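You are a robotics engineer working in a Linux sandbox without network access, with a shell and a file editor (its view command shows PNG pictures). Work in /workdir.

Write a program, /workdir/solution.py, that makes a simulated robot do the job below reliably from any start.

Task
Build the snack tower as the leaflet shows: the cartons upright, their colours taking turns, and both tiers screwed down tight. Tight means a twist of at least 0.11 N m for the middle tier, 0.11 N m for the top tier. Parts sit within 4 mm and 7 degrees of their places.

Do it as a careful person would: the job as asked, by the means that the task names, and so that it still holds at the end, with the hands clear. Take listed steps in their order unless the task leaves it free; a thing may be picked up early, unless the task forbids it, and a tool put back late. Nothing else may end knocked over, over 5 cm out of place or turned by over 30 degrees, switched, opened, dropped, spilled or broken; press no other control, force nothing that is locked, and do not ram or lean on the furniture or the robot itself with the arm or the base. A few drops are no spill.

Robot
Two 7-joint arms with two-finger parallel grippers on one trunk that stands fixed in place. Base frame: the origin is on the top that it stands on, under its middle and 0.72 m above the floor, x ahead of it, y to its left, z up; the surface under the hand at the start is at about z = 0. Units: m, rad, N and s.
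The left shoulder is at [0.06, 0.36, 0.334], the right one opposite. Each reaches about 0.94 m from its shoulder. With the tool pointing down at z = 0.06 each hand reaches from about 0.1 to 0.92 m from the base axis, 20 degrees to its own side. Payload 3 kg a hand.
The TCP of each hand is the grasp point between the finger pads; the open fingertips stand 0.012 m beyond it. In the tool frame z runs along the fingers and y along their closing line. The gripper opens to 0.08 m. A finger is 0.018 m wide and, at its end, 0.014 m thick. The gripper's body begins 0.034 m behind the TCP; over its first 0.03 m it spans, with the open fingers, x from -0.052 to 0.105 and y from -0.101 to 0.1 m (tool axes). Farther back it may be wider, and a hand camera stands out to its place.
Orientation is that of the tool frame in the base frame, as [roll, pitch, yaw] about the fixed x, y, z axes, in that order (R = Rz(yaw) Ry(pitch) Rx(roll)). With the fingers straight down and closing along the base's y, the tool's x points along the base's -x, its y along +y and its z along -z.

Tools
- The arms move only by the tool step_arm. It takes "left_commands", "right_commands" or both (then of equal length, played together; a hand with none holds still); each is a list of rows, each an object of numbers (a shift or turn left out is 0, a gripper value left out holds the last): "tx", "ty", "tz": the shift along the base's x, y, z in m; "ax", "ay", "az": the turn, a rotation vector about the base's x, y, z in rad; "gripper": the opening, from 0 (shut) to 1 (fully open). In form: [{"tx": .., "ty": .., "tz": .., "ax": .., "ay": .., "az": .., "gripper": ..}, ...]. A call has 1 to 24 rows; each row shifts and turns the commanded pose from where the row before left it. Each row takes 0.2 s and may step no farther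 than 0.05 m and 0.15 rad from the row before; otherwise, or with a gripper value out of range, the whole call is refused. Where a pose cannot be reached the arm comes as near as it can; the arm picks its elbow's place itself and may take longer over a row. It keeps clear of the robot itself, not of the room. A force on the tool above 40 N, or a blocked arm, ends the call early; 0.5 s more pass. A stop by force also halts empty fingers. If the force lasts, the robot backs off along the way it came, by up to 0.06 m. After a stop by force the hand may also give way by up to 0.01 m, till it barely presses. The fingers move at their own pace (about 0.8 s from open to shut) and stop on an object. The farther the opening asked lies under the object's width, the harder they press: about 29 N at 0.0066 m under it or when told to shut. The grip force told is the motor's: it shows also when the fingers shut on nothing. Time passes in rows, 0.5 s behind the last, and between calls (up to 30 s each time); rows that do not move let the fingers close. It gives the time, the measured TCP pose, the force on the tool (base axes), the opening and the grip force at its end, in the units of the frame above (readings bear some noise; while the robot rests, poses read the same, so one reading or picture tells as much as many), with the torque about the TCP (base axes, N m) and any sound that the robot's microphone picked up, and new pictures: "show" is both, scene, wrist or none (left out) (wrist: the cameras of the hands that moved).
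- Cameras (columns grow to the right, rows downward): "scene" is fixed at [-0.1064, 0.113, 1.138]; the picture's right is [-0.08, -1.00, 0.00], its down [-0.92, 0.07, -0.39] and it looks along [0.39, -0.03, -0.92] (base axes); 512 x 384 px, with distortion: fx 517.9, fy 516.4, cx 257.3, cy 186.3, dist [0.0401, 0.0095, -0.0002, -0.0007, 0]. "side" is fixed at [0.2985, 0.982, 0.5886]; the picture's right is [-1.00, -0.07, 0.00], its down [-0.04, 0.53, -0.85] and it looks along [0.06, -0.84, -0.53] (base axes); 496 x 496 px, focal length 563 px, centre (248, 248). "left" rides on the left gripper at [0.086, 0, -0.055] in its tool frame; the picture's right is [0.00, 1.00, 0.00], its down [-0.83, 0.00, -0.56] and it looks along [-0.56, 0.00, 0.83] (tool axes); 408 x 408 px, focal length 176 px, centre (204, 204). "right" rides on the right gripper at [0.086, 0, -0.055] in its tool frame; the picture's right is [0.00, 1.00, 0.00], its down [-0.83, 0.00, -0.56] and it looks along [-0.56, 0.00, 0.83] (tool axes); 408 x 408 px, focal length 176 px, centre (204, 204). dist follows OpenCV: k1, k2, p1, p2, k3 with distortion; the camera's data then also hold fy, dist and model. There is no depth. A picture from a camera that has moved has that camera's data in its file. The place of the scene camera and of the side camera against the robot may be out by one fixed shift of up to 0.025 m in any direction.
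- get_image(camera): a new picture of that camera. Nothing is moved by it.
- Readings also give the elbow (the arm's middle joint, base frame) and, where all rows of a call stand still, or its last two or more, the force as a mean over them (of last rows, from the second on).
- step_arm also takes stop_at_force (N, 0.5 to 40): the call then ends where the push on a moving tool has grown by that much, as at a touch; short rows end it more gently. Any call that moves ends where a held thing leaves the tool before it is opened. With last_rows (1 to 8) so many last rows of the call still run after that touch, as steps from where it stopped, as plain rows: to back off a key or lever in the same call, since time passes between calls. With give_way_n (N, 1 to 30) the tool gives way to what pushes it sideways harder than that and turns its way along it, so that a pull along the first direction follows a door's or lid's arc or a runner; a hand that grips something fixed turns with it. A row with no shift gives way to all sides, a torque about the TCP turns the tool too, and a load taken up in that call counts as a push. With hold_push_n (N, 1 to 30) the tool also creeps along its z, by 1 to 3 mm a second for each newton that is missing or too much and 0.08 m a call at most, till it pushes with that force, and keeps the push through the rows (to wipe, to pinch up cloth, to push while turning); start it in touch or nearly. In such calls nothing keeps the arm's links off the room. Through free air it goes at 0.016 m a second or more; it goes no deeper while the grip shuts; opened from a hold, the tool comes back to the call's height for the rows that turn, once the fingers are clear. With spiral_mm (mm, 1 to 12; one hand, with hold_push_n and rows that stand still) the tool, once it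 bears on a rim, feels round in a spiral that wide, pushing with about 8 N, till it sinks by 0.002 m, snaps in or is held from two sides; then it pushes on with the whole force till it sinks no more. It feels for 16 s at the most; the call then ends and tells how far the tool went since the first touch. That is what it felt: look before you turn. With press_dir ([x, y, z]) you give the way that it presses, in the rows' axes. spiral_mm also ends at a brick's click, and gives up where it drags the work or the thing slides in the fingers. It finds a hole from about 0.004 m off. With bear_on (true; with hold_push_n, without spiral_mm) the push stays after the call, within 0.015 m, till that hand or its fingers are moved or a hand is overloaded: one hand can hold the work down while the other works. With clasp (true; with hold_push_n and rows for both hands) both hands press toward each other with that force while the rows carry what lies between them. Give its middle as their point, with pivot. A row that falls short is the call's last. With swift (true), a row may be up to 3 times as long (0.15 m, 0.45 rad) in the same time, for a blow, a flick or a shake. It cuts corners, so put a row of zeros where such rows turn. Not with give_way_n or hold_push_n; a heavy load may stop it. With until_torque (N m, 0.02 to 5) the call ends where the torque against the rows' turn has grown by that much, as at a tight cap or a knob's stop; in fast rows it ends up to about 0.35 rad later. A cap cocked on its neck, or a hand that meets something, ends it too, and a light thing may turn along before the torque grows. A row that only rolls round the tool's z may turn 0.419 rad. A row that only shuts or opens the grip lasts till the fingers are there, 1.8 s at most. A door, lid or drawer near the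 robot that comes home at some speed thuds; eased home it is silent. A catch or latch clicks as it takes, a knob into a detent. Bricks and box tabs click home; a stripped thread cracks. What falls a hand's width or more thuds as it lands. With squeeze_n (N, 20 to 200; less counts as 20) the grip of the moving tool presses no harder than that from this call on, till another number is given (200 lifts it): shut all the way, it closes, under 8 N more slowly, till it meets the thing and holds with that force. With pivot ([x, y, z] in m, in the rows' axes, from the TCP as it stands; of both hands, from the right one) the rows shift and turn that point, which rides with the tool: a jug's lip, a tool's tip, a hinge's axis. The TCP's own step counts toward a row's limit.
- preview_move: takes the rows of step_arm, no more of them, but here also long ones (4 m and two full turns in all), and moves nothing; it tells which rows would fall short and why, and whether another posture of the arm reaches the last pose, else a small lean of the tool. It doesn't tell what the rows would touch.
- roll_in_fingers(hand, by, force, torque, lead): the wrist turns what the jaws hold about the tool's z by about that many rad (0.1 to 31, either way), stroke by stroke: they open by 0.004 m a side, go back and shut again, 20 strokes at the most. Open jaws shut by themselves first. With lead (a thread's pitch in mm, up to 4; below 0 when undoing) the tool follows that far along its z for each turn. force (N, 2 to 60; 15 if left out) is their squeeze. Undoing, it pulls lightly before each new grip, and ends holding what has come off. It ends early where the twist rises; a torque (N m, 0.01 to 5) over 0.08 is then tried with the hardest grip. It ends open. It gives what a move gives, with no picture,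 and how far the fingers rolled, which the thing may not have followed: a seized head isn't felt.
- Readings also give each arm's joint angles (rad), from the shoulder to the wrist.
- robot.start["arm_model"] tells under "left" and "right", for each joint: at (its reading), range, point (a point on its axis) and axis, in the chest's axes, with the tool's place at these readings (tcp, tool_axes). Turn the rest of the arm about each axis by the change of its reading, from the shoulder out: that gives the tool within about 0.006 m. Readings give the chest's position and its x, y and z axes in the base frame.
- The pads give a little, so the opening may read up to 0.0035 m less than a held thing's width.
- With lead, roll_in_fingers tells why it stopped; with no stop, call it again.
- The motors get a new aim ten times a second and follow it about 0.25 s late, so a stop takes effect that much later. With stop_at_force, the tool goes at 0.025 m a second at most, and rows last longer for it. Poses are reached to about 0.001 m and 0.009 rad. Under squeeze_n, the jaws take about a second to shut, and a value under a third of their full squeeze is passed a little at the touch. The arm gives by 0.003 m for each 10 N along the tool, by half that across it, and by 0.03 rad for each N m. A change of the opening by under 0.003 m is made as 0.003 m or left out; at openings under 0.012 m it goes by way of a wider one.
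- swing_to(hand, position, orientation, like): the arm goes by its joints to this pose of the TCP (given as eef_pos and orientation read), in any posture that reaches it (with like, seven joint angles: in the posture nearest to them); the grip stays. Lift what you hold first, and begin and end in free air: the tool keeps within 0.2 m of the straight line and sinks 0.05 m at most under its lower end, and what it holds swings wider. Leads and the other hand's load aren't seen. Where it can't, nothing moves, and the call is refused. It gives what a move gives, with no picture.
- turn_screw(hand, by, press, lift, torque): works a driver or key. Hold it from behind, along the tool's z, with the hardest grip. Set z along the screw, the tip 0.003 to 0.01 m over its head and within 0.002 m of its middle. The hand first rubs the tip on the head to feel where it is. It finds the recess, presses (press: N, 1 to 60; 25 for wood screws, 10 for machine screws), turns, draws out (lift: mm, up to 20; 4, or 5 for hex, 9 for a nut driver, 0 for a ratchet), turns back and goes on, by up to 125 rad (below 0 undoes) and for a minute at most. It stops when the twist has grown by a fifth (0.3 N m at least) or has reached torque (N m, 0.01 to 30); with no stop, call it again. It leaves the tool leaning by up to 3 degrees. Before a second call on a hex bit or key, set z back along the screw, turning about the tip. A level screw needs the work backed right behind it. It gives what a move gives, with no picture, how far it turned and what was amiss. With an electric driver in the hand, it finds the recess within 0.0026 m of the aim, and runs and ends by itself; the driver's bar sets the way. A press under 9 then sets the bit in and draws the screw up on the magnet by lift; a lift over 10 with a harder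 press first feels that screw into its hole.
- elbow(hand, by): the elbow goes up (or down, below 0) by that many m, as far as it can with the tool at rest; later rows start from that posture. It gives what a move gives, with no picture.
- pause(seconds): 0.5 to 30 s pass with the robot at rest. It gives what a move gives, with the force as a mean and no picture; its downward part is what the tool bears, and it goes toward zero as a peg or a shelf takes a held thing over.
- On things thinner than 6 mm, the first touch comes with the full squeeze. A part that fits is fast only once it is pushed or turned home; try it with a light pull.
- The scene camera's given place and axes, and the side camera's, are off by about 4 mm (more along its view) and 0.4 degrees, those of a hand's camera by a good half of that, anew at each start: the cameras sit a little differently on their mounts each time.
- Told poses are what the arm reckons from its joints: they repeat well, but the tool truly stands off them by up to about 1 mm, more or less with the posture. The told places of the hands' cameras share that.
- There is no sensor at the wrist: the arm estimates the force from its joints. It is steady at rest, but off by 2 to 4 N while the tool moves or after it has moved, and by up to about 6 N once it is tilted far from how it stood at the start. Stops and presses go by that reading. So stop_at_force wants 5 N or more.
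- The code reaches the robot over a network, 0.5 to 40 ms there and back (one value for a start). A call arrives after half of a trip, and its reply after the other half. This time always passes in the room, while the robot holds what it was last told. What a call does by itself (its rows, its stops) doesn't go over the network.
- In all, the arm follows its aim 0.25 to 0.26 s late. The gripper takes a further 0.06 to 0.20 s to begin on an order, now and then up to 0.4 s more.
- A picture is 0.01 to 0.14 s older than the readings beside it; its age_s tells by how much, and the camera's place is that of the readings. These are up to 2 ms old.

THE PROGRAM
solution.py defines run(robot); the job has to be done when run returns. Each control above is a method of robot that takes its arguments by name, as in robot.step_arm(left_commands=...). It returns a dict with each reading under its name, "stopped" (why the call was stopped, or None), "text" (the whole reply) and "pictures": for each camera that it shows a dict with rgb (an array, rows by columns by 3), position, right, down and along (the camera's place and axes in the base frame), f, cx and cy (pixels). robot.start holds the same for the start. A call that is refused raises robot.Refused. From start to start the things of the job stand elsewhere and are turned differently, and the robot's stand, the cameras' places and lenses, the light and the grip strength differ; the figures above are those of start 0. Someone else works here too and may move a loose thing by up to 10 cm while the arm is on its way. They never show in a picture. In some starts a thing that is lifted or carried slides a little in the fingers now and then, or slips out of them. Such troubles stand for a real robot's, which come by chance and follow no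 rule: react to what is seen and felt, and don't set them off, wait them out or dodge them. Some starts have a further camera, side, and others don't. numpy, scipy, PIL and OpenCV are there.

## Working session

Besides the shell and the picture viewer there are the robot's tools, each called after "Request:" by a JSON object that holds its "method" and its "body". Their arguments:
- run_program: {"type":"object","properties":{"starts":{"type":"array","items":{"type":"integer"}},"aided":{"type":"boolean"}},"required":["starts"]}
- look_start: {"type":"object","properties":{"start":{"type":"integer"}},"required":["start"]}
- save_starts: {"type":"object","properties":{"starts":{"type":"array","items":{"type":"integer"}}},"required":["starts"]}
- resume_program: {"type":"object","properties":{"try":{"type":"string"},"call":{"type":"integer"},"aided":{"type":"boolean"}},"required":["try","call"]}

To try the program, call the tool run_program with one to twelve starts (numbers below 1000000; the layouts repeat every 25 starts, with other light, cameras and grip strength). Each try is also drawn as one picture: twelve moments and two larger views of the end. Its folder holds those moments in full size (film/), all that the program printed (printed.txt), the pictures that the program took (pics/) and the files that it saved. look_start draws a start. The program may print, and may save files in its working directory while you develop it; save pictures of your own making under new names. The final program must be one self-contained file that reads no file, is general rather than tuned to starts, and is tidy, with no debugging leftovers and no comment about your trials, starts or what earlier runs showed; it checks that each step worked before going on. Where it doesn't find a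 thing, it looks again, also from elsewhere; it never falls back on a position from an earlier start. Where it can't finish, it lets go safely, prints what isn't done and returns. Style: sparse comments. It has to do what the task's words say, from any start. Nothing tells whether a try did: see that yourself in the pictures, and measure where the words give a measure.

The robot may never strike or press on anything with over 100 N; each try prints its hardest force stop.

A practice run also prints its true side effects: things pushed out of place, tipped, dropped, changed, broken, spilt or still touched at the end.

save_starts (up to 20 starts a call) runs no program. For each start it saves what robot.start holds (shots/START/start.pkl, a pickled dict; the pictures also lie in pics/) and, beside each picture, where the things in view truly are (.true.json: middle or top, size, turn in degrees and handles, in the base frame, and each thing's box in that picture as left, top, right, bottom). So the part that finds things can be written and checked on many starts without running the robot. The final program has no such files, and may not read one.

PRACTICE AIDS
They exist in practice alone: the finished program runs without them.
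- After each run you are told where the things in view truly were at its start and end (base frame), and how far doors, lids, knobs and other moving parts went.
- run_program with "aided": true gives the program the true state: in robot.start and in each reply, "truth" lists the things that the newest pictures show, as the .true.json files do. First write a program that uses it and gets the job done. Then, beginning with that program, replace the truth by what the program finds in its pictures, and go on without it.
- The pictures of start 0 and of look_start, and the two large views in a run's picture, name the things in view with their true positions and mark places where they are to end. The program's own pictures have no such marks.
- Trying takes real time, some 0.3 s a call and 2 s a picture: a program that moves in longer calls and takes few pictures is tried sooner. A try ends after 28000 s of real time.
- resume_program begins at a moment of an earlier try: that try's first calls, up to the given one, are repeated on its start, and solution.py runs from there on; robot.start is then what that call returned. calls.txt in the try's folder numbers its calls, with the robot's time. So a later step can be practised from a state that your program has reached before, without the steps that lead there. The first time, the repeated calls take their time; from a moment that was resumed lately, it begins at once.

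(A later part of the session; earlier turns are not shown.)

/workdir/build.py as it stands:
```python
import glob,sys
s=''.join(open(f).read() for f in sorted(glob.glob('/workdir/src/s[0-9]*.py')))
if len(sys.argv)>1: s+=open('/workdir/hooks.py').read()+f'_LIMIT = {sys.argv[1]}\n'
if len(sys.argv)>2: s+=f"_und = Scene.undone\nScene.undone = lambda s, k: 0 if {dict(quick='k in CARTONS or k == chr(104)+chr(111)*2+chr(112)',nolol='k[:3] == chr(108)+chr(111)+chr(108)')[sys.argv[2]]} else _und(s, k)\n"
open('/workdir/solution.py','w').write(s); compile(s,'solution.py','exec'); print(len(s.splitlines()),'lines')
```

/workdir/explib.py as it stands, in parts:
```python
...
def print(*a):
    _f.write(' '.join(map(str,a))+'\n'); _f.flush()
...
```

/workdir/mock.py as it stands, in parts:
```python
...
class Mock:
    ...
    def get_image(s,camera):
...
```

```bash
cd /workdir; grep -v " swin " runs/037_start302/out.txt | cut -c1-185 | head -70
```

```text
  look v3 0.1s DOUBT hoop[ 0.34 -0.09  0.02]
  look v4 0.1s DOUBT hoop[ 0.34 -0.09  0.02] DOUBT red[ 0.39 -0.14  0.06]
  look v5 0.1s DOUBT hoop[ 0.34 -0.09  0.02] DOUBT red[ 0.39 -0.14  0.06]
 FOUND [0.9s] hoop[ 0.32 -0.1   0.08] q0.76 red[ 0.38 -0.14  0.06] q0.58 missing {}
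MOVE aside hoop[ 0.325 -0.099  0.076] lean 40 -> [0.56 0.37 0.  ] lean 0 left cost 2.3 w2 tilt 30/0 [0.3s] real 470
   11 300.2 step l n1 g22.4 e(0.0 0.1 -0.3|0.0 0.0 0.0) F[-1.8, 1.7, -1.0] Tz -0.08 z242.6 w22.3 
  look v6 0.1s hoop q0.72 d(0.0 0.2 0.4|0.2 -0.0 0.2) err(0.8 0.5 -1.3) tilt 40.1/40;
   13 304.5 step l n18 by(-0.3 0.1 -89.6|-0.1 0.6 -0.1) e(-0.1 -0.0 -0.8|-0.1 -0.2 0.1) F[-0.4, 0.3, -1.5] Tz 0.06 z152.2 w22.3 
  look v7 0.1s hoop q0.70 d(-0.3 0.1 0.5|-0.5 0.5 -0.3) err(0.6 0.7 -0.6) tilt 39.5/40;
   15 307.4 step l n11 by(10.4 7.1 -20.4|0.2 0.1 -0.2) e(0.4 -0.7 0.7|-0.3 0.3 -0.3) F[0.0, 1.3, 0.7] Tz 0.05 z132.5 w22.3 
   16 308.3 step l n1 g5.0 e(0.0 -0.1 -0.1|0.5 0.0 -0.1) F[-0.1, 2.0, 1.0] Tz -0.03 z132.4 w4.8 
   17 310.7 step l n9 by(0.0 0.0 1.0|2.9 12.7 5.2) e(-0.2 0.3 -0.5|-0.3 0.1 0.1) F[0.1, 1.5, 0.0] Tz -0.11 z132.9 w4.8 
   18 314.0 step l n14 by(0.2 -0.3 131.3|0.3 -0.1 -0.1) e(0.0 0.3 0.1|0.0 -0.2 -0.0) F[0.0, 1.5, -1.3] Tz -0.21 z264.3 w4.8 
  look v8 0.8s hold q0.44 (-1.0 0.2 0.8|0.7 0.4 -0.2) err(-2.9 -0.7 4.8) tilt 31.0/35;
 PUT aside hoop[ 0.313 -0.102  0.308] lean 31 -> [0.56 0.37 0.  ] lean 0 left cost 0.9 w2 tilt 1 [0.1s]
  look v9 0.8s hold q0.54 (-0.6 0.5 1.7|3.0 0.4 0.2) err(3.2 0.2 3.9) tilt 1.5/5;
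   24 325.8 step l n18 by(-0.7 -0.1 -88.4|0.1 -1.5 0.0) e(0.2 0.1 0.5|-0.1 0.6 -0.2) F[1.1, 0.2, 1.1] Tz 0.14 z45.3 w4.8 
  look v10 0.1s hold q0.71 (-0.3 -0.2 1.2|4.2 -0.4 0.1) err(1.8 1.1 2.7) tilt 2.1/4;
   26 327.3 step l n4 by(0.7 -0.3 -21.8|0.9 -1.9 0.2) e(-0.2 0.1 -0.2|0.1 -0.2 0.2) F[1.0, 0.8, -0.6] Tz 0.11 z23.3 w4.8 
   27 328.6 step l n4 by(0.2 -0.1 -4.8|-0.1 0.2 -0.2) e(1.1 0.1 0.0|0.1 -0.2 0.2) F[0.7, 1.6, -0.6] Tz 0.12 z18.5 w4.8 
  look v11 0.1s hold q0.81 (-0.1 -0.4 1.1|3.8 -0.3 0.2) err(1.7 0.8 1.8) tilt 0.7/0;
   29 329.7 step l n1 g11.0 e(0.0 0.0 0.0|0.0 0.0 -0.5) F[0.5, 1.8, -0.5] Tz 0.08 z18.5 w10.7 
   30 330.8 step l n3 by(-2.0 -0.2 24.9|0.0 0.0 0.0) e(-0.8 -0.4 0.4|0.0 0.0 0.0) F[0.5, 1.4, -1.4] Tz -0.19 z43.8 w10.7 
  look v12 0.1s hoop q0.78 d(1.1 -0.1 0.5|-0.2 0.7 -0.0) err(1.7 1.2 0.5) tilt 0.0/0;
MOVE seat red[ 0.382 -0.135  0.064] lean 6 -> [ 0.385 -0.139  0.064] lean 0 right cost 0.6 w22 tilt 20/20 [0.1s] real 541
   35 338.6 step r n1 g28.0 e(0.1 -0.2 0.2|0.1 -0.1 -0.3) F[-0.3, -0.9, 1.1] Tz -0.06 z218.6 w27.9 
  look v13 0.1s red q0.79 d(6.0 -5.0 0.3|2.6 3.2 8.7) err(2.8 -0.1 -0.0) tilt 2.0/0;
SETBACK things are not where they were
 SEATED red (2.6 -0.8 -0.0|1.8 -2.5 -178.7)
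MOVE seat hoop[0.561 0.37  0.   ] lean 0 -> [ 0.344 -0.094  0.106] lean 0 left cost 0.4 w2 tilt 0/0 [0.2s] real 550
   39 345.0 step l n1 g18.0 e(0.0 0.0 0.0|-0.0 -0.0 0.1) F[-1.3, 1.0, 0.8] Tz 0.15 z132.3 w17.8 
  look v14 0.1s hoop q0.80 d(-0.0 -0.1 0.2|0.0 0.0 -0.0) err(1.7 1.2 0.7) tilt 0.0/0;
   41 349.2 step l n18 by(-0.5 -0.1 -89.8|0.2 0.8 -0.0) e(0.4 -0.1 -0.1|-0.1 0.3 -0.1) F[-0.5, 1.4, 0.2] Tz 0.06 z42.4 w17.8 
  look v15 0.1s hoop q0.81 d(-0.0 -0.0 0.2|0.0 0.0 -0.0) err(1.7 1.1 0.9) tilt 0.0/0;
   43 352.0 step l n11 by(-0.9 0.1 -24.6|0.1 -0.3 -0.0) e(0.1 0.2 0.6|0.3 -0.3 0.1) F[0.2, 2.0, 0.2] Tz 0.09 z18.4 w17.8 
   44 353.0 step l n1 g5.0 e(0.1 0.2 -1.1|0.0 0.0 0.0) F[0.1, 2.1, 0.8] Tz 0.08 z17.3 w5.7 
   45 355.3 step l n9 by(0.0 0.0 1.0|-0.1 -14.0 -0.0) e(-0.2 -0.1 0.5|-0.1 0.2 -0.1) F[-0.2, 1.5, 0.5] Tz -0.11 z18.8 w5.0 
   46 356.5 step l n3 by(0.2 0.1 25.5|0.1 -0.2 0.1) e(-0.6 -0.2 -0.2|-0.1 -0.2 -0.1) F[-0.6, 1.3, -0.8] Tz -0.15 z44.1 w5.0 
  look v16 0.6s hold q0.51 (-1.2 0.9 2.3|3.6 1.3 0.1) err(2.3 -0.2 4.5) tilt 3.1/6;
 PUT seat hoop[0.561 0.37  0.111] lean 3 -> [ 0.344 -0.094  0.106] lean 0 left cost 0.1 w2 tilt 4 [0.0s]
  look v17 0.2s hold q0.56 (-0.3 0.9 1.8|4.0 0.3 0.4) err(-0.0 0.6 5.3) tilt 0.4/3; base q0.62 d(-0.1 0.2 -0.0|-0.0 -0.0 0.2) err(1.3 1.2 0.0) tilt 0.0/0;
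   52 369.6 step l n19 by(-0.4 0.8 -90.1|0.4 -0.1 1.8) e(0.9 -0.6 0.5|0.1 0.0 0.1) F[-0.3, 3.0, 1.1] Tz 0.19 z152.0 w5.0 
  look v18 1.2s hold q0.49 (-0.7 1.0 2.0|3.9 0.5 0.2) err(-0.4 1.2 5.7) tilt 0.2/3; base q0.64 d(-0.1 -0.4 0.0|0.0 0.0 0.2) err(1.2 0.8 0.0) tilt 0.0/0;
   54 372.9 step l n7 by(-21.5 7.0 20.2|-3.7 -11.6 -0.1) e(-0.7 -0.8 -0.2|-0.1 0.2 0.2) F[0.5, 2.3, 0.6] Tz -0.04 z172.0 w5.0 
   55 374.6 step l n6 by(0.7 0.8 -29.8|0.1 -0.2 -0.2) e(0.0 0.3 -0.2|-0.1 0.2 0.2) F[0.5, 1.1, 0.1] Tz 0.08 z142.0 w5.0 
   56 375.7 step l n3 by(11.4 -4.2 0.2|0.1 -0.2 -0.2) e(-0.3 0.3 0.1|-0.1 -0.3 -0.3) F[0.6, 0.9, -0.1] Tz -0.02 z142.3 w5.0 
   57 376.8 step l n3 by(7.6 -2.7 -9.6|2.4 7.0 0.3) e(0.0 -0.5 0.1|-0.0 -0.1 0.1) F[0.5, 2.7, 1.0] Tz 0.1 z132.8 w5.0 
   58 377.8 step l n2 by(0.8 0.2 -8.9|0.7 2.0 -0.1) e(0.7 0.9 -0.0|0.3 -0.0 0.1) F[1.2, 1.5, 0.8] Tz 0.11 z123.9 w5.0 
  look v19 0.2s hold q0.60 (-1.1 0.6 2.3|3.5 -0.1 -0.0) err(0.4 0.8 3.3) tilt 2.7/5;
   60 378.9 step l n1 g11.0 e(-0.2 -0.1 0.0|0.0 0.0 0.0) F[1.2, 1.5, 1.0] Tz 0.1 z123.9 w10.9 
   61 379.9 step l n2 by(0.2 -0.3 20.0|0.0 0.0 0.0) e(-0.3 -0.5 1.1|-0.1 0.0 0.1) F[0.9, 2.0, -0.1] Tz -0.06 z145.0 w10.9 
  look v20 0.1s DOUBT hoop[ 0.34 -0.09  0.03]
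  look v21 0.1s DOUBT hoop[ 0.34 -0.09  0.03]
  look v22 0.1s DOUBT hoop[ 0.34 -0.09  0.03]
 SEATED hoop (1.0 2.0 0.3|-0.2 -0.1 0.0)
 FOUND [0.4s] hoop[ 0.34 -0.09  0.03] q0.81 seated missing {}
```

```bash
cd /workdir && cat > solution.py <<'EOF'
def run(robot):
    print(robot.start.get('stopped'), robot.start['right_eef_pos'], robot.start['right_width'], robot.start['right_ft_force'])
    for camera in ('right', 'side'):
        r = robot.get_image(camera=camera)
        print([(t['centre'], t.get('tilt')) for t in r['truth'] if 'hoop' in t['name']])
EOF
```

```text
(no output)
```

Request:
{"method": "resume_program", "body": {"try": "036_start302", "call": 177, "aided": true}}

```text
start 302: the program ran to its end; ended at 276 s after 2 calls; force stops 0; side effects: none; picture: runs/038_start302/film.png
truly, at the start (base frame, m): gold tower base middle [0.343, -0.095, 0.062], turned 162.0 degrees; red biscuit carton middle [0.341, 0.076, 0.052], turned -152.0 degrees; teal biscuit carton middle [0.332, 0.31, 0.052], turned 33.0 degrees; red biscuit carton middle [0.507, 0.077, 0.039], turned -98.0 degrees; teal biscuit carton middle [0.49, 0.424, 0.024], turned 74.0 degrees; red biscuit carton middle [0.437, 0.276, 0.052], turned -111.0 degrees; teal biscuit carton middle [0.261, 0.145, 0.052], turned 87.0 degrees; pink sweet carton middle [0.36, 0.151, 0.036], turned 88.0 degrees; yellow sweet carton middle [0.251, 0.25, 0.036], turned -97.0 degrees; pink sweet carton middle [0.304, 0.147, 0.036], turned -56.0 degrees; yellow sweet carton middle [0.207, 0.108, 0.009], turned 60.0 degrees; purple ribbon hoop middle [0.506, -0.518, 0.019], turned -4.0 degrees; orange lollipop middle [0.353, -0.517, 0.015], turned 176.0 degrees; orange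 lollipop middle [0.156, -0.498, 0.007], turned -20.0 degrees; orange lollipop middle [0.216, -0.489, 0.007], turned -49.0 degrees; middle tier middle [0.316, -0.318, 0.047], turned -3.0 degrees
truly, at the end (base frame, m): gold tower base middle [0.343, -0.095, 0.062], turned 162.0 degrees; red biscuit carton middle [0.362, -0.036, 0.064], turned -17.0 degrees; teal biscuit carton middle [0.325, -0.153, 0.064], turned 161.0 degrees; red biscuit carton middle [0.381, -0.136, 0.065], turned 42.0 degrees; teal biscuit carton middle [0.303, -0.05, 0.064], turned 42.0 degrees; red biscuit carton middle [0.284, -0.107, 0.064], turned 102.0 degrees; teal biscuit carton middle [0.403, -0.081, 0.064], turned 102.0 degrees; pink sweet carton middle [0.36, 0.151, 0.036], turned 88.0 degrees; yellow sweet carton middle [0.251, 0.25, 0.036], turned -97.0 degrees; pink sweet carton middle [0.304, 0.147, 0.036], turned -56.0 degrees; yellow sweet carton middle [0.207, 0.108, 0.009], turned 60.0 degrees; purple ribbon hoop middle [0.312, -0.102, 0.082], turned -78.0 degrees; orange lollipop middle [0.156, -0.498, 0.007], turned -20.0 degrees; orange lollipop middle [0.216, -0.489, 0.007], turned -49.0 degrees; middle tier middle [0.316, -0.318, 0.047], turned -3.0 degrees; top tier middle [0.526, -0.342, 0.026], turned -97.0 degrees
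None [0.3871, -0.0543, 0.1454] 0.0048 [1.0, -1.1, 0.9]
[([0.312, -0.102, 0.082], 40)]
[([0.312, -0.102, 0.082], 40)]
```

```bash
cd /workdir && python build.py; ls runs/038_start302/pics | grep png | tail -3
```

```text
2672 lines
212_right.png
213_side.png
```

```bash
cd /workdir && python build.py 4500; cat sm.sh; df -h /workdir | tail -1
```

```text
2770 lines
#!/bin/bash
cd /workdir; for d in runs/$1_start*; do echo -n "${d#runs/}: aside $(grep -c 'PUT aside' $d/out.txt) push $(grep -c 'MOVE push' $d/out.txt) $(grep END $d/out.txt | grep -o 'real.*') |"; grep -h 'SETBACK\|CRASH' $d/out.txt | cut -c8-40 | sort | uniq -c | tr -s ' \n' ' '; echo; done
/dev/vda        252G   16G   66G  20% /
```

Request:
{"method": "run_program", "body": {"starts": [312,313,314,315,316,317,318,319,320,321,322,323], "aided": true}}

```text
start 312: the program ran to its end; ended at 952 s after 639 calls; force stops 0; side effects: none; picture: runs/039_start312/film.png
truly, at the start (base frame, m): gold tower base middle [0.344, 0.114, 0.062], turned -87.0 degrees; red biscuit carton middle [0.247, 0.449, 0.052], turned 164.0 degrees; teal biscuit carton middle [0.345, 0.541, 0.052], turned 101.0 degrees; red biscuit carton middle [0.427, 0.316, 0.052], turned -87.0 degrees; teal biscuit carton middle [0.37, 0.43, 0.052], turned -118.0 degrees; red biscuit carton middle [0.339, 0.335, 0.052], turned -120.0 degrees; teal biscuit carton middle [0.445, 0.477, 0.052], turned 143.0 degrees; pink sweet carton middle [0.28, 0.593, 0.019], turned 22.0 degrees; yellow sweet carton middle [0.247, 0.379, 0.036], turned 59.0 degrees; pink sweet carton middle [0.238, 0.311, 0.036], turned -124.0 degrees; yellow sweet carton middle [0.261, 0.218, 0.009], turned 169.0 degrees; purple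 ribbon hoop middle [0.526, -0.263, 0.019], turned 177.0 degrees; orange lollipop middle [0.25, -0.374, 0.007], turned -82.0 degrees; orange lollipop middle [0.184, -0.295, 0.007], turned -48.0 degrees; orange lollipop middle [0.296, -0.277, 0.015], turned 179.0 degrees; middle tier middle [0.237, -0.107, 0.047], turned -65.0 degrees
truly, at the end (base frame, m): gold tower base middle [0.344, 0.115, 0.062], turned -89.0 degrees; red biscuit carton middle [0.313, 0.167, 0.064], turned 30.0 degrees; teal biscuit carton middle [0.374, 0.168, 0.064], turned -29.0 degrees; red biscuit carton middle [0.405, 0.116, 0.064], turned 91.0 degrees; teal biscuit carton middle [0.284, 0.114, 0.064], turned 92.0 degrees; red biscuit carton middle [0.315, 0.062, 0.064], turned 151.0 degrees; teal biscuit carton middle [0.376, 0.063, 0.064], turned 30.0 degrees; pink sweet carton middle [0.342, 0.163, 0.146], turned 4.0 degrees; yellow sweet carton middle [0.296, 0.111, 0.146], turned -86.0 degrees; pink sweet carton middle [0.348, 0.067, 0.146], turned -176.0 degrees; yellow sweet carton middle [0.392, 0.118, 0.146], turned 94.0 degrees; purple ribbon hoop middle [0.344, 0.109, 0.043], turned -28.0 degrees; orange lollipop middle [0.357, 0.124, 0.232], turned -148.0 degrees; orange lollipop middle [0.347, 0.103, 0.232], turned -121.0 degrees; orange lollipop middle [0.331, 0.122, 0.232], turned 165.0 degrees; middle tier middle [0.344, 0.115, 0.151], turned -41.0 degrees
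The snack tower is built.

start 313: the program ran to its end; ended at 1091 s after 711 calls; force stops 0; side effects: none; picture: runs/039_start313/film.png
truly, at the start (base frame, m): gold tower base middle [0.338, 0.088, 0.062], turned -81.0 degrees; red biscuit carton middle [0.424, 0.603, 0.011], turned 48.0 degrees; teal biscuit carton middle [0.459, 0.5, 0.052], turned 161.0 degrees; red biscuit carton middle [0.196, 0.312, 0.011], turned -106.0 degrees; teal biscuit carton middle [0.241, 0.195, 0.02], turned -179.0 degrees; red biscuit carton middle [0.345, 0.412, 0.052], turned 167.0 degrees; teal biscuit carton middle [0.341, 0.269, 0.052], turned 5.0 degrees; pink sweet carton middle [0.444, 0.448, 0.036], turned -59.0 degrees; yellow sweet carton middle [0.428, 0.217, 0.009], turned 0.0 degrees; pink sweet carton middle [0.335, 0.358, 0.036], turned -6.0 degrees; yellow sweet carton middle [0.325, 0.324, 0.036], turned -4.0 degrees; purple ribbon hoop middle [0.524, -0.306, 0.019], turned -100.0 degrees; orange lollipop middle [0.17, -0.267, 0.007], turned -125.0 degrees; orange lollipop middle [0.337, -0.324, 0.015], turned -7.0 degrees; orange lollipop middle [0.321, -0.393, 0.012], turned 130.0 degrees; middle tier middle [0.245, -0.128, 0.047], turned -162.0 degrees
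truly, at the end (base frame, m): gold tower base middle [0.337, 0.086, 0.062], turned -86.0 degrees; red biscuit carton middle [0.311, 0.03, 0.064], turned -25.0 degrees; teal biscuit carton middle [0.371, 0.036, 0.064], turned 35.0 degrees; red biscuit carton middle [0.302, 0.136, 0.064], turned -145.0 degrees; teal biscuit carton middle [0.364, 0.141, 0.064], turned 155.0 degrees; red biscuit carton middle [0.397, 0.091, 0.064], turned -86.0 degrees; teal biscuit carton middle [0.277, 0.081, 0.064], turned -86.0 degrees; pink sweet carton middle [0.381, 0.067, 0.146], turned 67.0 degrees; yellow sweet carton middle [0.356, 0.13, 0.146], turned -24.0 degrees; pink sweet carton middle [0.293, 0.105, 0.146], turned -112.0 degrees; yellow sweet carton middle [0.318, 0.043, 0.146], turned 156.0 degrees; purple ribbon hoop middle [0.331, 0.093, 0.043], turned -145.0 degrees; orange lollipop middle [0.348, 0.078, 0.232], turned 125.0 degrees; orange lollipop middle [0.324, 0.08, 0.232], turned -35.0 degrees; orange lollipop middle [0.335, 0.1, 0.232], turned 165.0 degrees; middle tier middle [0.337, 0.086, 0.151], turned -159.0 degrees
The snack tower is built.

start 314: the program ran to its end; ended at 907 s after 590 calls; force stops 0; side effects: none; picture: runs/039_start314/film.png
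truly, at the start (base frame, m): gold tower base middle [0.341, 0.005, 0.062], turned -87.0 degrees; red biscuit carton middle [0.45, 0.439, 0.052], turned 102.0 degrees; teal biscuit carton middle [0.261, 0.371, 0.052], turned 87.0 degrees; red biscuit carton middle [0.505, 0.147, 0.047], turned 164.0 degrees; teal biscuit carton middle [0.248, 0.237, 0.052], turned -174.0 degrees; red biscuit carton middle [0.445, 0.371, 0.052], turned -120.0 degrees; teal biscuit carton middle [0.367, 0.406, 0.052], turned -5.0 degrees; pink sweet carton middle [0.402, 0.284, 0.036], turned 65.0 degrees; yellow sweet carton middle [0.264, 0.313, 0.036], turned 133.0 degrees; pink sweet carton middle [0.268, 0.44, 0.036], turned 99.0 degrees; yellow sweet carton middle [0.317, 0.181, 0.036], turned 46.0 degrees; purple ribbon hoop middle [0.467, -0.425, 0.019], turned -155.0 degrees; orange lollipop middle [0.237, -0.414, 0.007], turned -62.0 degrees; orange lollipop middle [0.431, -0.293, 0.015], turned 175.0 degrees; orange lollipop middle [0.354, -0.429, 0.015], turned -37.0 degrees; middle tier middle [0.296, -0.23, 0.047], turned 30.0 degrees
truly, at the end (base frame, m): gold tower base middle [0.342, 0.005, 0.062], turned -89.0 degrees; red biscuit carton middle [0.311, -0.048, 0.064], turned -29.0 degrees; teal biscuit carton middle [0.281, 0.004, 0.064], turned -90.0 degrees; red biscuit carton middle [0.312, 0.057, 0.064], turned 31.0 degrees; teal biscuit carton middle [0.373, -0.048, 0.064], turned 30.0 degrees; red biscuit carton middle [0.402, 0.006, 0.064], turned 90.0 degrees; teal biscuit carton middle [0.372, 0.057, 0.064], turned -30.0 degrees; pink sweet carton middle [0.389, 0.008, 0.146], turned -87.0 degrees; yellow sweet carton middle [0.344, -0.043, 0.146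], turned 4.0 degrees; pink sweet carton middle [0.294, 0.002, 0.146], turned -87.0 degrees; yellow sweet carton middle [0.339, 0.053, 0.146], turned 3.0 degrees; purple ribbon hoop middle [0.341, -0.003, 0.043], turned -29.0 degrees; orange lollipop middle [0.33, 0.003, 0.232], turned 139.0 degrees; orange lollipop middle [0.351, -0.008, 0.232], turned -9.0 degrees; orange lollipop middle [0.35, 0.017, 0.232], turned 0.0 degrees; middle tier middle [0.342, 0.005, 0.151], turned -132.0 degrees
The snack tower is built.

start 315: the program ran to its end; ended at 2822 s after 1691 calls; force stops 0; side effects: none; picture: runs/039_start315/film.png
truly, at the start (base frame, m): gold tower base middle [0.316, 0.092, 0.062], turned -10.0 degrees; red biscuit carton middle [0.422, 0.591, 0.011], turned 140.0 degrees; teal biscuit carton middle [0.25, 0.507, 0.052], turned 84.0 degrees; red biscuit carton middle [0.416, 0.315, 0.052], turned 14.0 degrees; teal biscuit carton middle [0.303, 0.369, 0.052], turned 173.0 degrees; red biscuit carton middle [0.48, 0.331, 0.011], turned -176.0 degrees; teal biscuit carton middle [0.314, 0.273, 0.052], turned -176.0 degrees; pink sweet carton middle [0.365, 0.461, 0.036], turned 57.0 degrees; yellow sweet carton middle [0.234, 0.39, 0.036], turned 157.0 degrees; pink sweet carton middle [0.445, 0.478, 0.036], turned 110.0 degrees; yellow sweet carton middle [0.447, 0.549, 0.033], turned -91.0 degrees; purple ribbon hoop middle [0.392, -0.323, 0.019], turned 105.0 degrees; orange lollipop middle [0.177, -0.362, 0.007], turned -28.0 degrees; orange lollipop middle [0.238, -0.268, 0.015], turned -8.0 degrees; orange lollipop middle [0.421, -0.177, 0.015], turned 16.0 degrees; middle tier middle [0.234, -0.125, 0.047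], turned -178.0 degrees
truly, at the end (base frame, m): gold tower base middle [0.316, 0.092, 0.062], turned -11.0 degrees; red biscuit carton middle [0.373, 0.112, 0.064], turned 109.0 degrees; teal biscuit carton middle [0.363, 0.053, 0.064], turned 49.0 degrees; red biscuit carton middle [0.304, 0.033, 0.064], turned -11.0 degrees; teal biscuit carton middle [0.258, 0.072, 0.064], turned 109.0 degrees; red biscuit carton middle [0.27, 0.133, 0.064], turned 49.0 degrees; teal biscuit carton middle [0.327, 0.152, 0.064], turned 169.0 degrees; pink sweet carton middle [0.28, 0.123, 0.146], turned -130.0 degrees; yellow sweet carton middle [0.347, 0.129, 0.146], turned 140.0 degrees; pink sweet carton middle [0.353, 0.062, 0.146], turned -130.0 degrees; yellow sweet carton middle [0.285, 0.056, 0.146], turned 140.0 degrees; purple ribbon hoop middle [0.314, 0.086, 0.043], turned -12.0 degrees; orange lollipop middle [0.167, -0.338, 0.007], turned -68.0 degrees; orange lollipop middle [0.328, 0.089, 0.232], turned 111.0 degrees; orange lollipop middle [0.446, -0.11, 0.015], turned 46.0 degrees; middle tier middle [0.316, 0.092, 0.151], turned -85.0 degrees
The work had to stop: RuntimeError('dev time limit')
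Not done: 2 x lollipop

start 316: the program ran to its end; ended at 1115 s after 714 calls; force stops 0; side effects: none; picture: runs/039_start316/film.png
truly, at the start (base frame, m): gold tower base middle [0.317, 0.024, 0.062], turned -89.0 degrees; red biscuit carton middle [0.33, 0.355, 0.052], turned 161.0 degrees; teal biscuit carton middle [0.374, 0.23, 0.052], turned -48.0 degrees; red biscuit carton middle [0.464, 0.177, 0.052], turned 32.0 degrees; teal biscuit carton middle [0.389, 0.327, 0.052], turned 110.0 degrees; red biscuit carton middle [0.449, 0.236, 0.052], turned -148.0 degrees; teal biscuit carton middle [0.192, 0.212, 0.011], turned -126.0 degrees; pink sweet carton middle [0.319, 0.448, 0.036], turned -143.0 degrees; yellow sweet carton middle [0.209, 0.279, 0.009], turned 118.0 degrees; pink sweet carton middle [0.262, 0.422, 0.036], turned -135.0 degrees; yellow sweet carton middle [0.512, 0.344, 0.009], turned -117.0 degrees; purple ribbon hoop middle [0.435, -0.466, 0.019], turned -55.0 degrees; orange lollipop middle [0.219, -0.352, 0.012], turned 154.0 degrees; orange lollipop middle [0.242, -0.49, 0.007], turned 113.0 degrees; orange lollipop middle [0.227, -0.395, 0.012], turned 9.0 degrees; middle tier middle [0.27, -0.185, 0.047], turned 98.0 degrees
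truly, at the end (base frame, m): gold tower base middle [0.319, 0.017, 0.062], turned -90.0 degrees; red biscuit carton middle [0.35, 0.071, 0.064], turned -30.0 degrees; teal biscuit carton middle [0.289, -0.035, 0.064], turned -30.0 degrees; red biscuit carton middle [0.349, -0.036, 0.064], turned 29.0 degrees; teal biscuit carton middle [0.38, 0.016, 0.064], turned -91.0 degrees; red biscuit carton middle [0.258, 0.017, 0.064], turned -90.0 degrees; teal biscuit carton middle [0.289, 0.069, 0.064], turned 30.0 degrees; pink sweet carton middle [0.279, -0.008, 0.146], turned 122.0 degrees; yellow sweet carton middle [0.294, 0.059, 0.146], turned -148.0 degrees; pink sweet carton middle [0.36, 0.043, 0.146], turned 122.0 degrees; yellow sweet carton middle [0.344, -0.024, 0.146], turned 32.0 degrees; purple ribbon hoop middle [0.322, 0.015, 0.043], turned 33.0 degrees; orange lollipop middle [0.307, 0.01, 0.232], turned -28.0 degrees; orange lollipop middle [0.319, 0.033, 0.232], turned 165.0 degrees; orange lollipop middle [0.33, 0.012, 0.232], turned 88.0 degrees; middle tier middle [0.319, 0.017, 0.151], turned 167.0 degrees
The snack tower is built.

start 317: the program ran to its end; ended at 1110 s after 701 calls; force stops 0; side effects: none; picture: runs/039_start317/film.png
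truly, at the start (base frame, m): gold tower base middle [0.313, 0.004, 0.062], turned 86.0 degrees; red biscuit carton middle [0.301, 0.387, 0.052], turned -107.0 degrees; teal biscuit carton middle [0.369, 0.112, 0.027], turned -19.0 degrees; red biscuit carton middle [0.194, 0.248, 0.011], turned -111.0 degrees; teal biscuit carton middle [0.337, 0.315, 0.052], turned -111.0 degrees; red biscuit carton middle [0.331, 0.238, 0.052], turned 89.0 degrees; teal biscuit carton middle [0.286, 0.107, 0.043], turned 116.0 degrees; pink sweet carton middle [0.495, 0.267, 0.013], turned 90.0 degrees; yellow sweet carton middle [0.266, 0.493, 0.009], turned 37.0 degrees; pink sweet carton middle [0.481, 0.387, 0.028], turned 103.0 degrees; yellow sweet carton middle [0.391, 0.335, 0.036], turned -82.0 degrees; purple ribbon hoop middle [0.449, -0.459, 0.017], turned -71.0 degrees; orange lollipop middle [0.215, -0.476, 0.012], turned 140.0 degrees; orange lollipop middle [0.289, -0.401, 0.015], turned -176.0 degrees; orange lollipop middle [0.32, -0.256, 0.015], turned 32.0 degrees; middle tier middle [0.211, -0.236, 0.046], turned 93.0 degrees
truly, at the end (base frame, m): gold tower base middle [0.313, 0.004, 0.062], turned 84.0 degrees; red biscuit carton middle [0.253, 0.011, 0.064], turned 84.0 degrees; teal biscuit carton middle [0.374, -0.003, 0.064], turned 84.0 degrees; red biscuit carton middle [0.35, 0.053, 0.064], turned -36.0 degrees; teal biscuit carton middle [0.289, 0.06, 0.064], turned 24.0 degrees; red biscuit carton middle [0.338, -0.051, 0.064], turned -157.0 degrees; teal biscuit carton middle [0.277, -0.044, 0.064], turned -36.0 degrees; pink sweet carton middle [0.274, 0.032, 0.146], turned 56.0 degrees; yellow sweet carton middle [0.342, 0.044, 0.146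], turned 144.0 degrees; pink sweet carton middle [0.352, -0.022, 0.146], turned -125.0 degrees; yellow sweet carton middle [0.286, -0.034, 0.146], turned -35.0 degrees; purple ribbon hoop middle [0.314, -0.004, 0.043], turned 22.0 degrees; orange lollipop middle [0.328, 0.001, 0.232], turned -160.0 degrees; orange lollipop middle [0.305, -0.007, 0.232], turned 51.0 degrees; orange lollipop middle [0.313, 0.017, 0.232], turned 176.0 degrees; middle tier middle [0.313, 0.004, 0.151], turned -80.0 degrees
The snack tower is built.

start 318: the program ran to its end; ended at 1155 s after 768 calls; force stops 0; side effects: none; picture: runs/039_start318/film.png
truly, at the start (base frame, m): gold tower base middle [0.355, -0.085, 0.062], turned -158.0 degrees; red biscuit carton middle [0.524, 0.271, 0.011], turned -119.0 degrees; teal biscuit carton middle [0.207, 0.19, 0.015], turned -39.0 degrees; red biscuit carton middle [0.337, 0.348, 0.052], turned 100.0 degrees; teal biscuit carton middle [0.386, 0.118, 0.052], turned 105.0 degrees; red biscuit carton middle [0.275, 0.186, 0.052], turned 4.0 degrees; teal biscuit carton middle [0.194, 0.095, 0.011], turned 126.0 degrees; pink sweet carton middle [0.413, 0.352, 0.036], turned -153.0 degrees; yellow sweet carton middle [0.505, 0.205, 0.024], turned -100.0 degrees; pink sweet carton middle [0.465, 0.118, 0.036], turned 40.0 degrees; yellow sweet carton middle [0.402, 0.241, 0.036], turned -91.0 degrees; purple ribbon hoop middle [0.42, -0.582, 0.018], turned 123.0 degrees; orange lollipop middle [0.376, -0.429, 0.015], turned -118.0 degrees; orange lollipop middle [0.225, -0.51, 0.012], turned 29.0 degrees; orange lollipop middle [0.457, -0.389, 0.015], turned 138.0 degrees; middle tier middle [0.308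, -0.315, 0.047], turned -90.0 degrees
truly, at the end (base frame, m): gold tower base middle [0.358, -0.084, 0.062], turned -158.0 degrees; red biscuit carton middle [0.297, -0.076, 0.064], turned 84.0 degrees; teal biscuit carton middle [0.321, -0.132, 0.064], turned 142.0 degrees; red biscuit carton middle [0.381, -0.141, 0.064], turned -157.0 degrees; teal biscuit carton middle [0.334, -0.028, 0.064], turned -157.0 degrees; red biscuit carton middle [0.395, -0.037, 0.064], turned -38.0 degrees; teal biscuit carton middle [0.418, -0.092, 0.064], turned 83.0 degrees; pink sweet carton middle [0.376, -0.128, 0.146], turned -156.0 degrees; yellow sweet carton middle [0.314, -0.103, 0.146], turned 114.0 degrees; pink sweet carton middle [0.339, -0.041, 0.146], turned 24.0 degrees; yellow sweet carton middle [0.402, -0.065, 0.146], turned 114.0 degrees; purple ribbon hoop middle [0.364, -0.077, 0.043], turned 144.0 degrees; orange lollipop middle [0.363, -0.098, 0.232], turned -5.0 degrees; orange lollipop middle [0.346, -0.081, 0.232], turned -135.0 degrees; orange lollipop middle [0.367, -0.075, 0.232], turned -152.0 degrees; middle tier middle [0.358, -0.084, 0.151], turned 69.0 degrees
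The snack tower is built.

start 319: the program ran to its end; ended at 850 s after 573 calls; force stops 0; side effects: none; picture: runs/039_start319/film.png
truly, at the start (base frame, m): gold tower base middle [0.267, 0.083, 0.062], turned 95.0 degrees; red biscuit carton middle [0.401, 0.483, 0.052], turned 77.0 degrees; teal biscuit carton middle [0.436, 0.339, 0.052], turned 120.0 degrees; red biscuit carton middle [0.251, 0.397, 0.052], turned -6.0 degrees; teal biscuit carton middle [0.403, 0.42, 0.052], turned 18.0 degrees; red biscuit carton middle [0.476, 0.209, 0.044], turned 174.0 degrees; teal biscuit carton middle [0.354, 0.302, 0.052], turned -122.0 degrees; pink sweet carton middle [0.489, 0.448, 0.009], turned 63.0 degrees; yellow sweet carton middle [0.237, 0.302, 0.036], turned -156.0 degrees; pink sweet carton middle [0.302, 0.409, 0.036], turned -100.0 degrees; yellow sweet carton middle [0.24, 0.508, 0.036], turned -67.0 degrees; purple ribbon hoop middle [0.466, -0.395, 0.019], turned 37.0 degrees; orange lollipop middle [0.218, -0.289, 0.007], turned 3.0 degrees; orange lollipop middle [0.424, -0.161, 0.015], turned 28.0 degrees; orange lollipop middle [0.349, -0.394, 0.015], turned -175.0 degrees; middle tier middle [0.219, -0.144, 0.046], turned -51.0 degrees
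truly, at the end (base frame, m): gold tower base middle [0.267, 0.083, 0.062], turned 92.0 degrees; red biscuit carton middle [0.295, 0.137, 0.064], turned -28.0 degrees; teal biscuit carton middle [0.239, 0.029, 0.064], turned -28.0 degrees; red biscuit carton middle [0.206, 0.08, 0.064], turned -87.0 degrees; teal biscuit carton middle [0.327, 0.085, 0.064], turned -88.0 degrees; red biscuit carton middle [0.3, 0.031, 0.064], turned 32.0 degrees; teal biscuit carton middle [0.235, 0.135, 0.064], turned -148.0 degrees; pink sweet carton middle [0.254, 0.129, 0.146], turned 15.0 degrees; yellow sweet carton middle [0.221, 0.07, 0.146], turned -74.0 degrees; pink sweet carton middle [0.281, 0.038, 0.146], turned -164.0 degrees; yellow sweet carton middle [0.313, 0.096, 0.146], turned -74.0 degrees; purple ribbon hoop middle [0.27, 0.089, 0.043], turned 152.0 degrees; orange lollipop middle [0.253, 0.077, 0.232], turned 134.0 degrees; orange lollipop middle [0.275, 0.073, 0.232], turned -164.0 degrees; orange lollipop middle [0.268, 0.097, 0.232], turned 171.0 degrees; middle tier middle [0.267, 0.083, 0.151], turned -29.0 degrees
The snack tower is built.

start 320: the program ran to its end; ended at 1014 s after 668 calls; force stops 0; side effects: none; picture: runs/039_start320/film.png
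truly, at the start (base frame, m): gold tower base middle [0.317, 0.03, 0.062], turned -92.0 degrees; red biscuit carton middle [0.46, 0.411, 0.052], turned 8.0 degrees; teal biscuit carton middle [0.433, 0.105, 0.022], turned 148.0 degrees; red biscuit carton middle [0.434, 0.307, 0.052], turned 56.0 degrees; teal biscuit carton middle [0.385, 0.412, 0.052], turned -177.0 degrees; red biscuit carton middle [0.186, 0.28, 0.011], turned -62.0 degrees; teal biscuit carton middle [0.314, 0.175, 0.052], turned 157.0 degrees; pink sweet carton middle [0.304, 0.348, 0.036], turned -89.0 degrees; yellow sweet carton middle [0.411, 0.224, 0.036], turned 148.0 degrees; pink sweet carton middle [0.393, 0.171, 0.036], turned 143.0 degrees; yellow sweet carton middle [0.249, 0.218, 0.036], turned -157.0 degrees; purple ribbon hoop middle [0.428, -0.397, 0.019], turned -102.0 degrees; orange lollipop middle [0.216, -0.316, 0.007], turned 10.0 degrees; orange lollipop middle [0.301, -0.425, 0.015], turned 163.0 degrees; orange lollipop middle [0.317, -0.314, 0.015], turned -54.0 degrees; middle tier middle [0.271, -0.18, 0.047], turned -179.0 degrees
truly, at the end (base frame, m): gold tower base middle [0.317, 0.031, 0.062], turned -93.0 degrees; red biscuit carton middle [0.378, 0.027, 0.064], turned -93.0 degrees; teal biscuit carton middle [0.345, -0.024, 0.064], turned 26.0 degrees; red biscuit carton middle [0.284, -0.02, 0.064], turned 147.0 degrees; teal biscuit carton middle [0.351, 0.082, 0.064], turned 146.0 degrees; red biscuit carton middle [0.29, 0.085, 0.064], turned 27.0 degrees; teal biscuit carton middle [0.257, 0.034, 0.064], turned 87.0 degrees; pink sweet carton middle [0.319, 0.078, 0.146], turned -1.0 degrees; yellow sweet carton middle [0.27, 0.031, 0.146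], turned 89.0 degrees; pink sweet carton middle [0.316, -0.017, 0.146], turned 179.0 degrees; yellow sweet carton middle [0.366, 0.029, 0.146], turned 90.0 degrees; purple ribbon hoop middle [0.317, 0.026, 0.043], turned -33.0 degrees; orange lollipop middle [0.309, 0.019, 0.232], turned -45.0 degrees; orange lollipop middle [0.331, 0.032, 0.232], turned -164.0 degrees; orange lollipop middle [0.31, 0.045, 0.232], turned 21.0 degrees; middle tier middle [0.317, 0.031, 0.151], turned 44.0 degrees
The snack tower is built.

start 321: the program ran to its end; ended at 1394 s after 858 calls; force stops 0; side effects: none; picture: runs/039_start321/film.png
truly, at the start (base frame, m): gold tower base middle [0.307, 0.07, 0.062], turned 88.0 degrees; red biscuit carton middle [0.417, 0.488, 0.052], turned -95.0 degrees; teal biscuit carton middle [0.198, 0.34, 0.017], turned -154.0 degrees; red biscuit carton middle [0.306, 0.564, 0.011], turned 1.0 degrees; teal biscuit carton middle [0.254, 0.377, 0.052], turned -106.0 degrees; red biscuit carton middle [0.145, 0.454, 0.024], turned -1.0 degrees; teal biscuit carton middle [0.326, 0.289, 0.052], turned 8.0 degrees; pink sweet carton middle [0.269, 0.441, 0.036], turned 101.0 degrees; yellow sweet carton middle [0.226, 0.252, 0.036], turned 82.0 degrees; pink sweet carton middle [0.339, 0.431, 0.036], turned -158.0 degrees; yellow sweet carton middle [0.3, 0.22, 0.036], turned 110.0 degrees; purple ribbon hoop middle [0.473, -0.371, 0.019], turned 127.0 degrees; orange lollipop middle [0.316, -0.37, 0.015], turned -173.0 degrees; orange lollipop middle [0.171, -0.398, 0.007], turned -11.0 degrees; orange lollipop middle [0.304, -0.281, 0.017], turned 9.0 degrees; middle tier middle [0.277, -0.186, 0.047],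 turned -174.0 degrees
truly, at the end (base frame, m): gold tower base middle [0.306, 0.069, 0.062], turned 85.0 degrees; red biscuit carton middle [0.332, 0.014, 0.064], turned -156.0 degrees; teal biscuit carton middle [0.271, 0.02, 0.064], turned -35.0 degrees; red biscuit carton middle [0.341, 0.119, 0.064], turned 144.0 degrees; teal biscuit carton middle [0.281, 0.125, 0.064], turned 25.0 degrees; red biscuit carton middle [0.245, 0.075, 0.064], turned 85.0 degrees; teal biscuit carton middle [0.366, 0.063, 0.064], turned -95.0 degrees; pink sweet carton middle [0.341, 0.102, 0.146], turned 134.0 degrees; yellow sweet carton middle [0.339, 0.034, 0.146], turned 43.0 degrees; pink sweet carton middle [0.271, 0.036, 0.146], turned 133.0 degrees; yellow sweet carton middle [0.273, 0.104, 0.146], turned -137.0 degrees; purple ribbon hoop middle [0.301, 0.072, 0.043], turned -96.0 degrees; orange lollipop middle [0.308, 0.082, 0.232], turned 83.0 degrees; orange lollipop middle [0.297, 0.061, 0.232], turned -112.0 degrees; orange lollipop middle [0.32, 0.062, 0.232], turned 104.0 degrees; middle tier middle [0.306, 0.069, 0.151], turned -92.0 degrees
The snack tower is built.

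start 322: the program ran to its end; ended at 902 s after 583 calls; force stops 0; side effects: none; picture: runs/039_start322/film.png
truly, at the start (base frame, m): gold tower base middle [0.294, 0.089, 0.062], turned 7.0 degrees; red biscuit carton middle [0.281, 0.485, 0.052], turned 150.0 degrees; teal biscuit carton middle [0.25, 0.351, 0.052], turned 23.0 degrees; red biscuit carton middle [0.338, 0.544, 0.052], turned -40.0 degrees; teal biscuit carton middle [0.363, 0.306, 0.052], turned -151.0 degrees; red biscuit carton middle [0.21, 0.429, 0.052], turned 90.0 degrees; teal biscuit carton middle [0.379, 0.443, 0.052], turned -155.0 degrees; pink sweet carton middle [0.26, 0.418, 0.036], turned 178.0 degrees; yellow sweet carton middle [0.239, 0.269, 0.036], turned -81.0 degrees; pink sweet carton middle [0.413, 0.402, 0.036], turned -4.0 degrees; yellow sweet carton middle [0.314, 0.273, 0.036], turned 109.0 degrees; purple ribbon hoop middle [0.372, -0.395, 0.019], turned 176.0 degrees; orange lollipop middle [0.234, -0.352, 0.015], turned 174.0 degrees; orange lollipop middle [0.344, -0.265, 0.015], turned 160.0 degrees; orange lollipop middle [0.252, -0.285, 0.015], turned 32.0 degrees; middle tier middle [0.196, -0.129, 0.047], turned -81.0 degrees
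truly, at the end (base frame, m): gold tower base middle [0.293, 0.089, 0.062], turned 4.0 degrees; red biscuit carton middle [0.238, 0.115, 0.064], turned 64.0 degrees; teal biscuit carton middle [0.347, 0.062, 0.064], turned -116.0 degrees; red biscuit carton middle [0.343, 0.123, 0.064], turned -56.0 degrees; teal biscuit carton middle [0.289, 0.149, 0.064], turned -176.0 degrees; red biscuit carton middle [0.298, 0.027, 0.064], turned 4.0 degrees; teal biscuit carton middle [0.242, 0.055, 0.064], turned 124.0 degrees; pink sweet carton middle [0.293, 0.137, 0.146], turned -180.0 degrees; yellow sweet carton middle [0.245, 0.089, 0.146], turned 89.0 degrees; pink sweet carton middle [0.292, 0.041, 0.146], turned 0.0 degrees; yellow sweet carton middle [0.34, 0.089, 0.146], turned 90.0 degrees; purple ribbon hoop middle [0.296, 0.083, 0.043], turned 7.0 degrees; orange lollipop middle [0.297, 0.074, 0.232], turned -28.0 degrees; orange lollipop middle [0.303, 0.1, 0.232], turned -173.0 degrees; orange lollipop middle [0.282, 0.092, 0.232], turned -177.0 degrees; middle tier middle [0.293, 0.089, 0.151], turned -135.0 degrees
The snack tower is built.

start 323: the program ran to its end; ended at 997 s after 683 calls; force stops 0; side effects: none; picture: runs/039_start323/film.png
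truly, at the start (base frame, m): gold tower base middle [0.359, 0.13, 0.062], turned -83.0 degrees; red biscuit carton middle [0.442, 0.473, 0.052], turned -111.0 degrees; teal biscuit carton middle [0.453, 0.542, 0.052], turned 128.0 degrees; red biscuit carton middle [0.394, 0.613, 0.011], turned 165.0 degrees; teal biscuit carton middle [0.444, 0.316, 0.052], turned 96.0 degrees; red biscuit carton middle [0.379, 0.47, 0.052], turned 106.0 degrees; teal biscuit carton middle [0.335, 0.312, 0.052], turned -1.0 degrees; pink sweet carton middle [0.257, 0.519, 0.036], turned -69.0 degrees; yellow sweet carton middle [0.26, 0.395, 0.036], turned 8.0 degrees; pink sweet carton middle [0.213, 0.441, 0.009], turned 86.0 degrees; yellow sweet carton middle [0.251, 0.287, 0.036], turned 76.0 degrees; purple ribbon hoop middle [0.472, -0.35, 0.018], turned 148.0 degrees; orange lollipop middle [0.216, -0.298, 0.012], turned 45.0 degrees; orange lollipop middle [0.267, -0.38, 0.015], turned -105.0 degrees; orange lollipop middle [0.345, -0.115, 0.015], turned 142.0 degrees; middle tier middle [0.22, -0.123, 0.046], turned -10.0 degrees
truly, at the end (base frame, m): gold tower base middle [0.358, 0.13, 0.062], turned -85.0 degrees; red biscuit carton middle [0.419, 0.137, 0.064], turned 96.0 degrees; teal biscuit carton middle [0.394, 0.081, 0.064], turned -145.0 degrees; red biscuit carton middle [0.332, 0.075, 0.064], turned 156.0 degrees; teal biscuit carton middle [0.384, 0.186, 0.064], turned 155.0 degrees; red biscuit carton middle [0.323, 0.179, 0.064], turned 36.0 degrees; teal biscuit carton middle [0.298, 0.125, 0.064], turned -86.0 degrees; pink sweet carton middle [0.387, 0.092, 0.146], turned 36.0 degrees; yellow sweet carton middle [0.396, 0.158, 0.146], turned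 -54.0 degrees; pink sweet carton middle [0.331, 0.169, 0.146], turned 36.0 degrees; yellow sweet carton middle [0.319, 0.102, 0.146], turned -54.0 degrees; purple ribbon hoop middle [0.354, 0.123, 0.043], turned -28.0 degrees; orange lollipop middle [0.37, 0.129, 0.232], turned -3.0 degrees; orange lollipop middle [0.35, 0.117, 0.232], turned 160.0 degrees; orange lollipop middle [0.351, 0.143, 0.232], turned -163.0 degrees; middle tier middle [0.358, 0.13, 0.151], turned -99.0 degrees
The snack tower is built.
```

```bash
cd /workdir && python build.py; ./sm.sh 039 2>&1 | cut -c1-260
```

```text
2672 lines
039_start312: aside 2 push 0 real 1816 cpu 56 | 2 things are not where they were 
039_start313: aside 5 push 0 real 2017 cpu 56 | 2 it did not go in 1 the stick did not go in 
039_start314: aside 1 push 0 real 1736 cpu 46 | 1 it did not go in 1 stopped (left hand): the held th 2 things are not where they were 
039_start315: aside 5 push 16 real 4606 cpu 222 | 4 it hangs otherwise than thought 2 stopped (left hand): the held th 1 stopped (right hand): the arm wa 1 the grasp missed 1 the hoop is not in the hand 4 the stick did not go in 1 raceback (most recent call la
039_start316: aside 5 push 0 real 2155 cpu 58 | 4 it did not go in 1 stopped in row 3 (left hand): th 1 the grasp missed 
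039_start317: aside 4 push 0 real 2058 cpu 69 | 1 stopped (left hand): the held th 1 stopped (right hand): the held t 1 stopped in row 15 (right hand): 1 things are not where they were 
039_start318: aside 8 push 0 real 2284 cpu 79 | 8 it did not go in 
039_start319: aside 3 push 0 real 1633 cpu 45 |
039_start320: aside 2 push 0 real 1884 cpu 58 | 1 it did not go in 5 the fingers met something 
039_start321: aside 2 push 0 real 2593 cpu 91 | 5 it did not go in 1 the fingers met something 1 things are not where they were 
039_start322: aside 0 push 0 real 1808 cpu 44 | 1 it did not go in 1 stopped in row 18 (left hand): t 1 stopped in row 3 (right hand): t 
039_start323: aside 2 push 0 real 1925 cpu 65 | 1 the hole is not seen from two si 2 the stick did not go in 2 things are not where they were 
```

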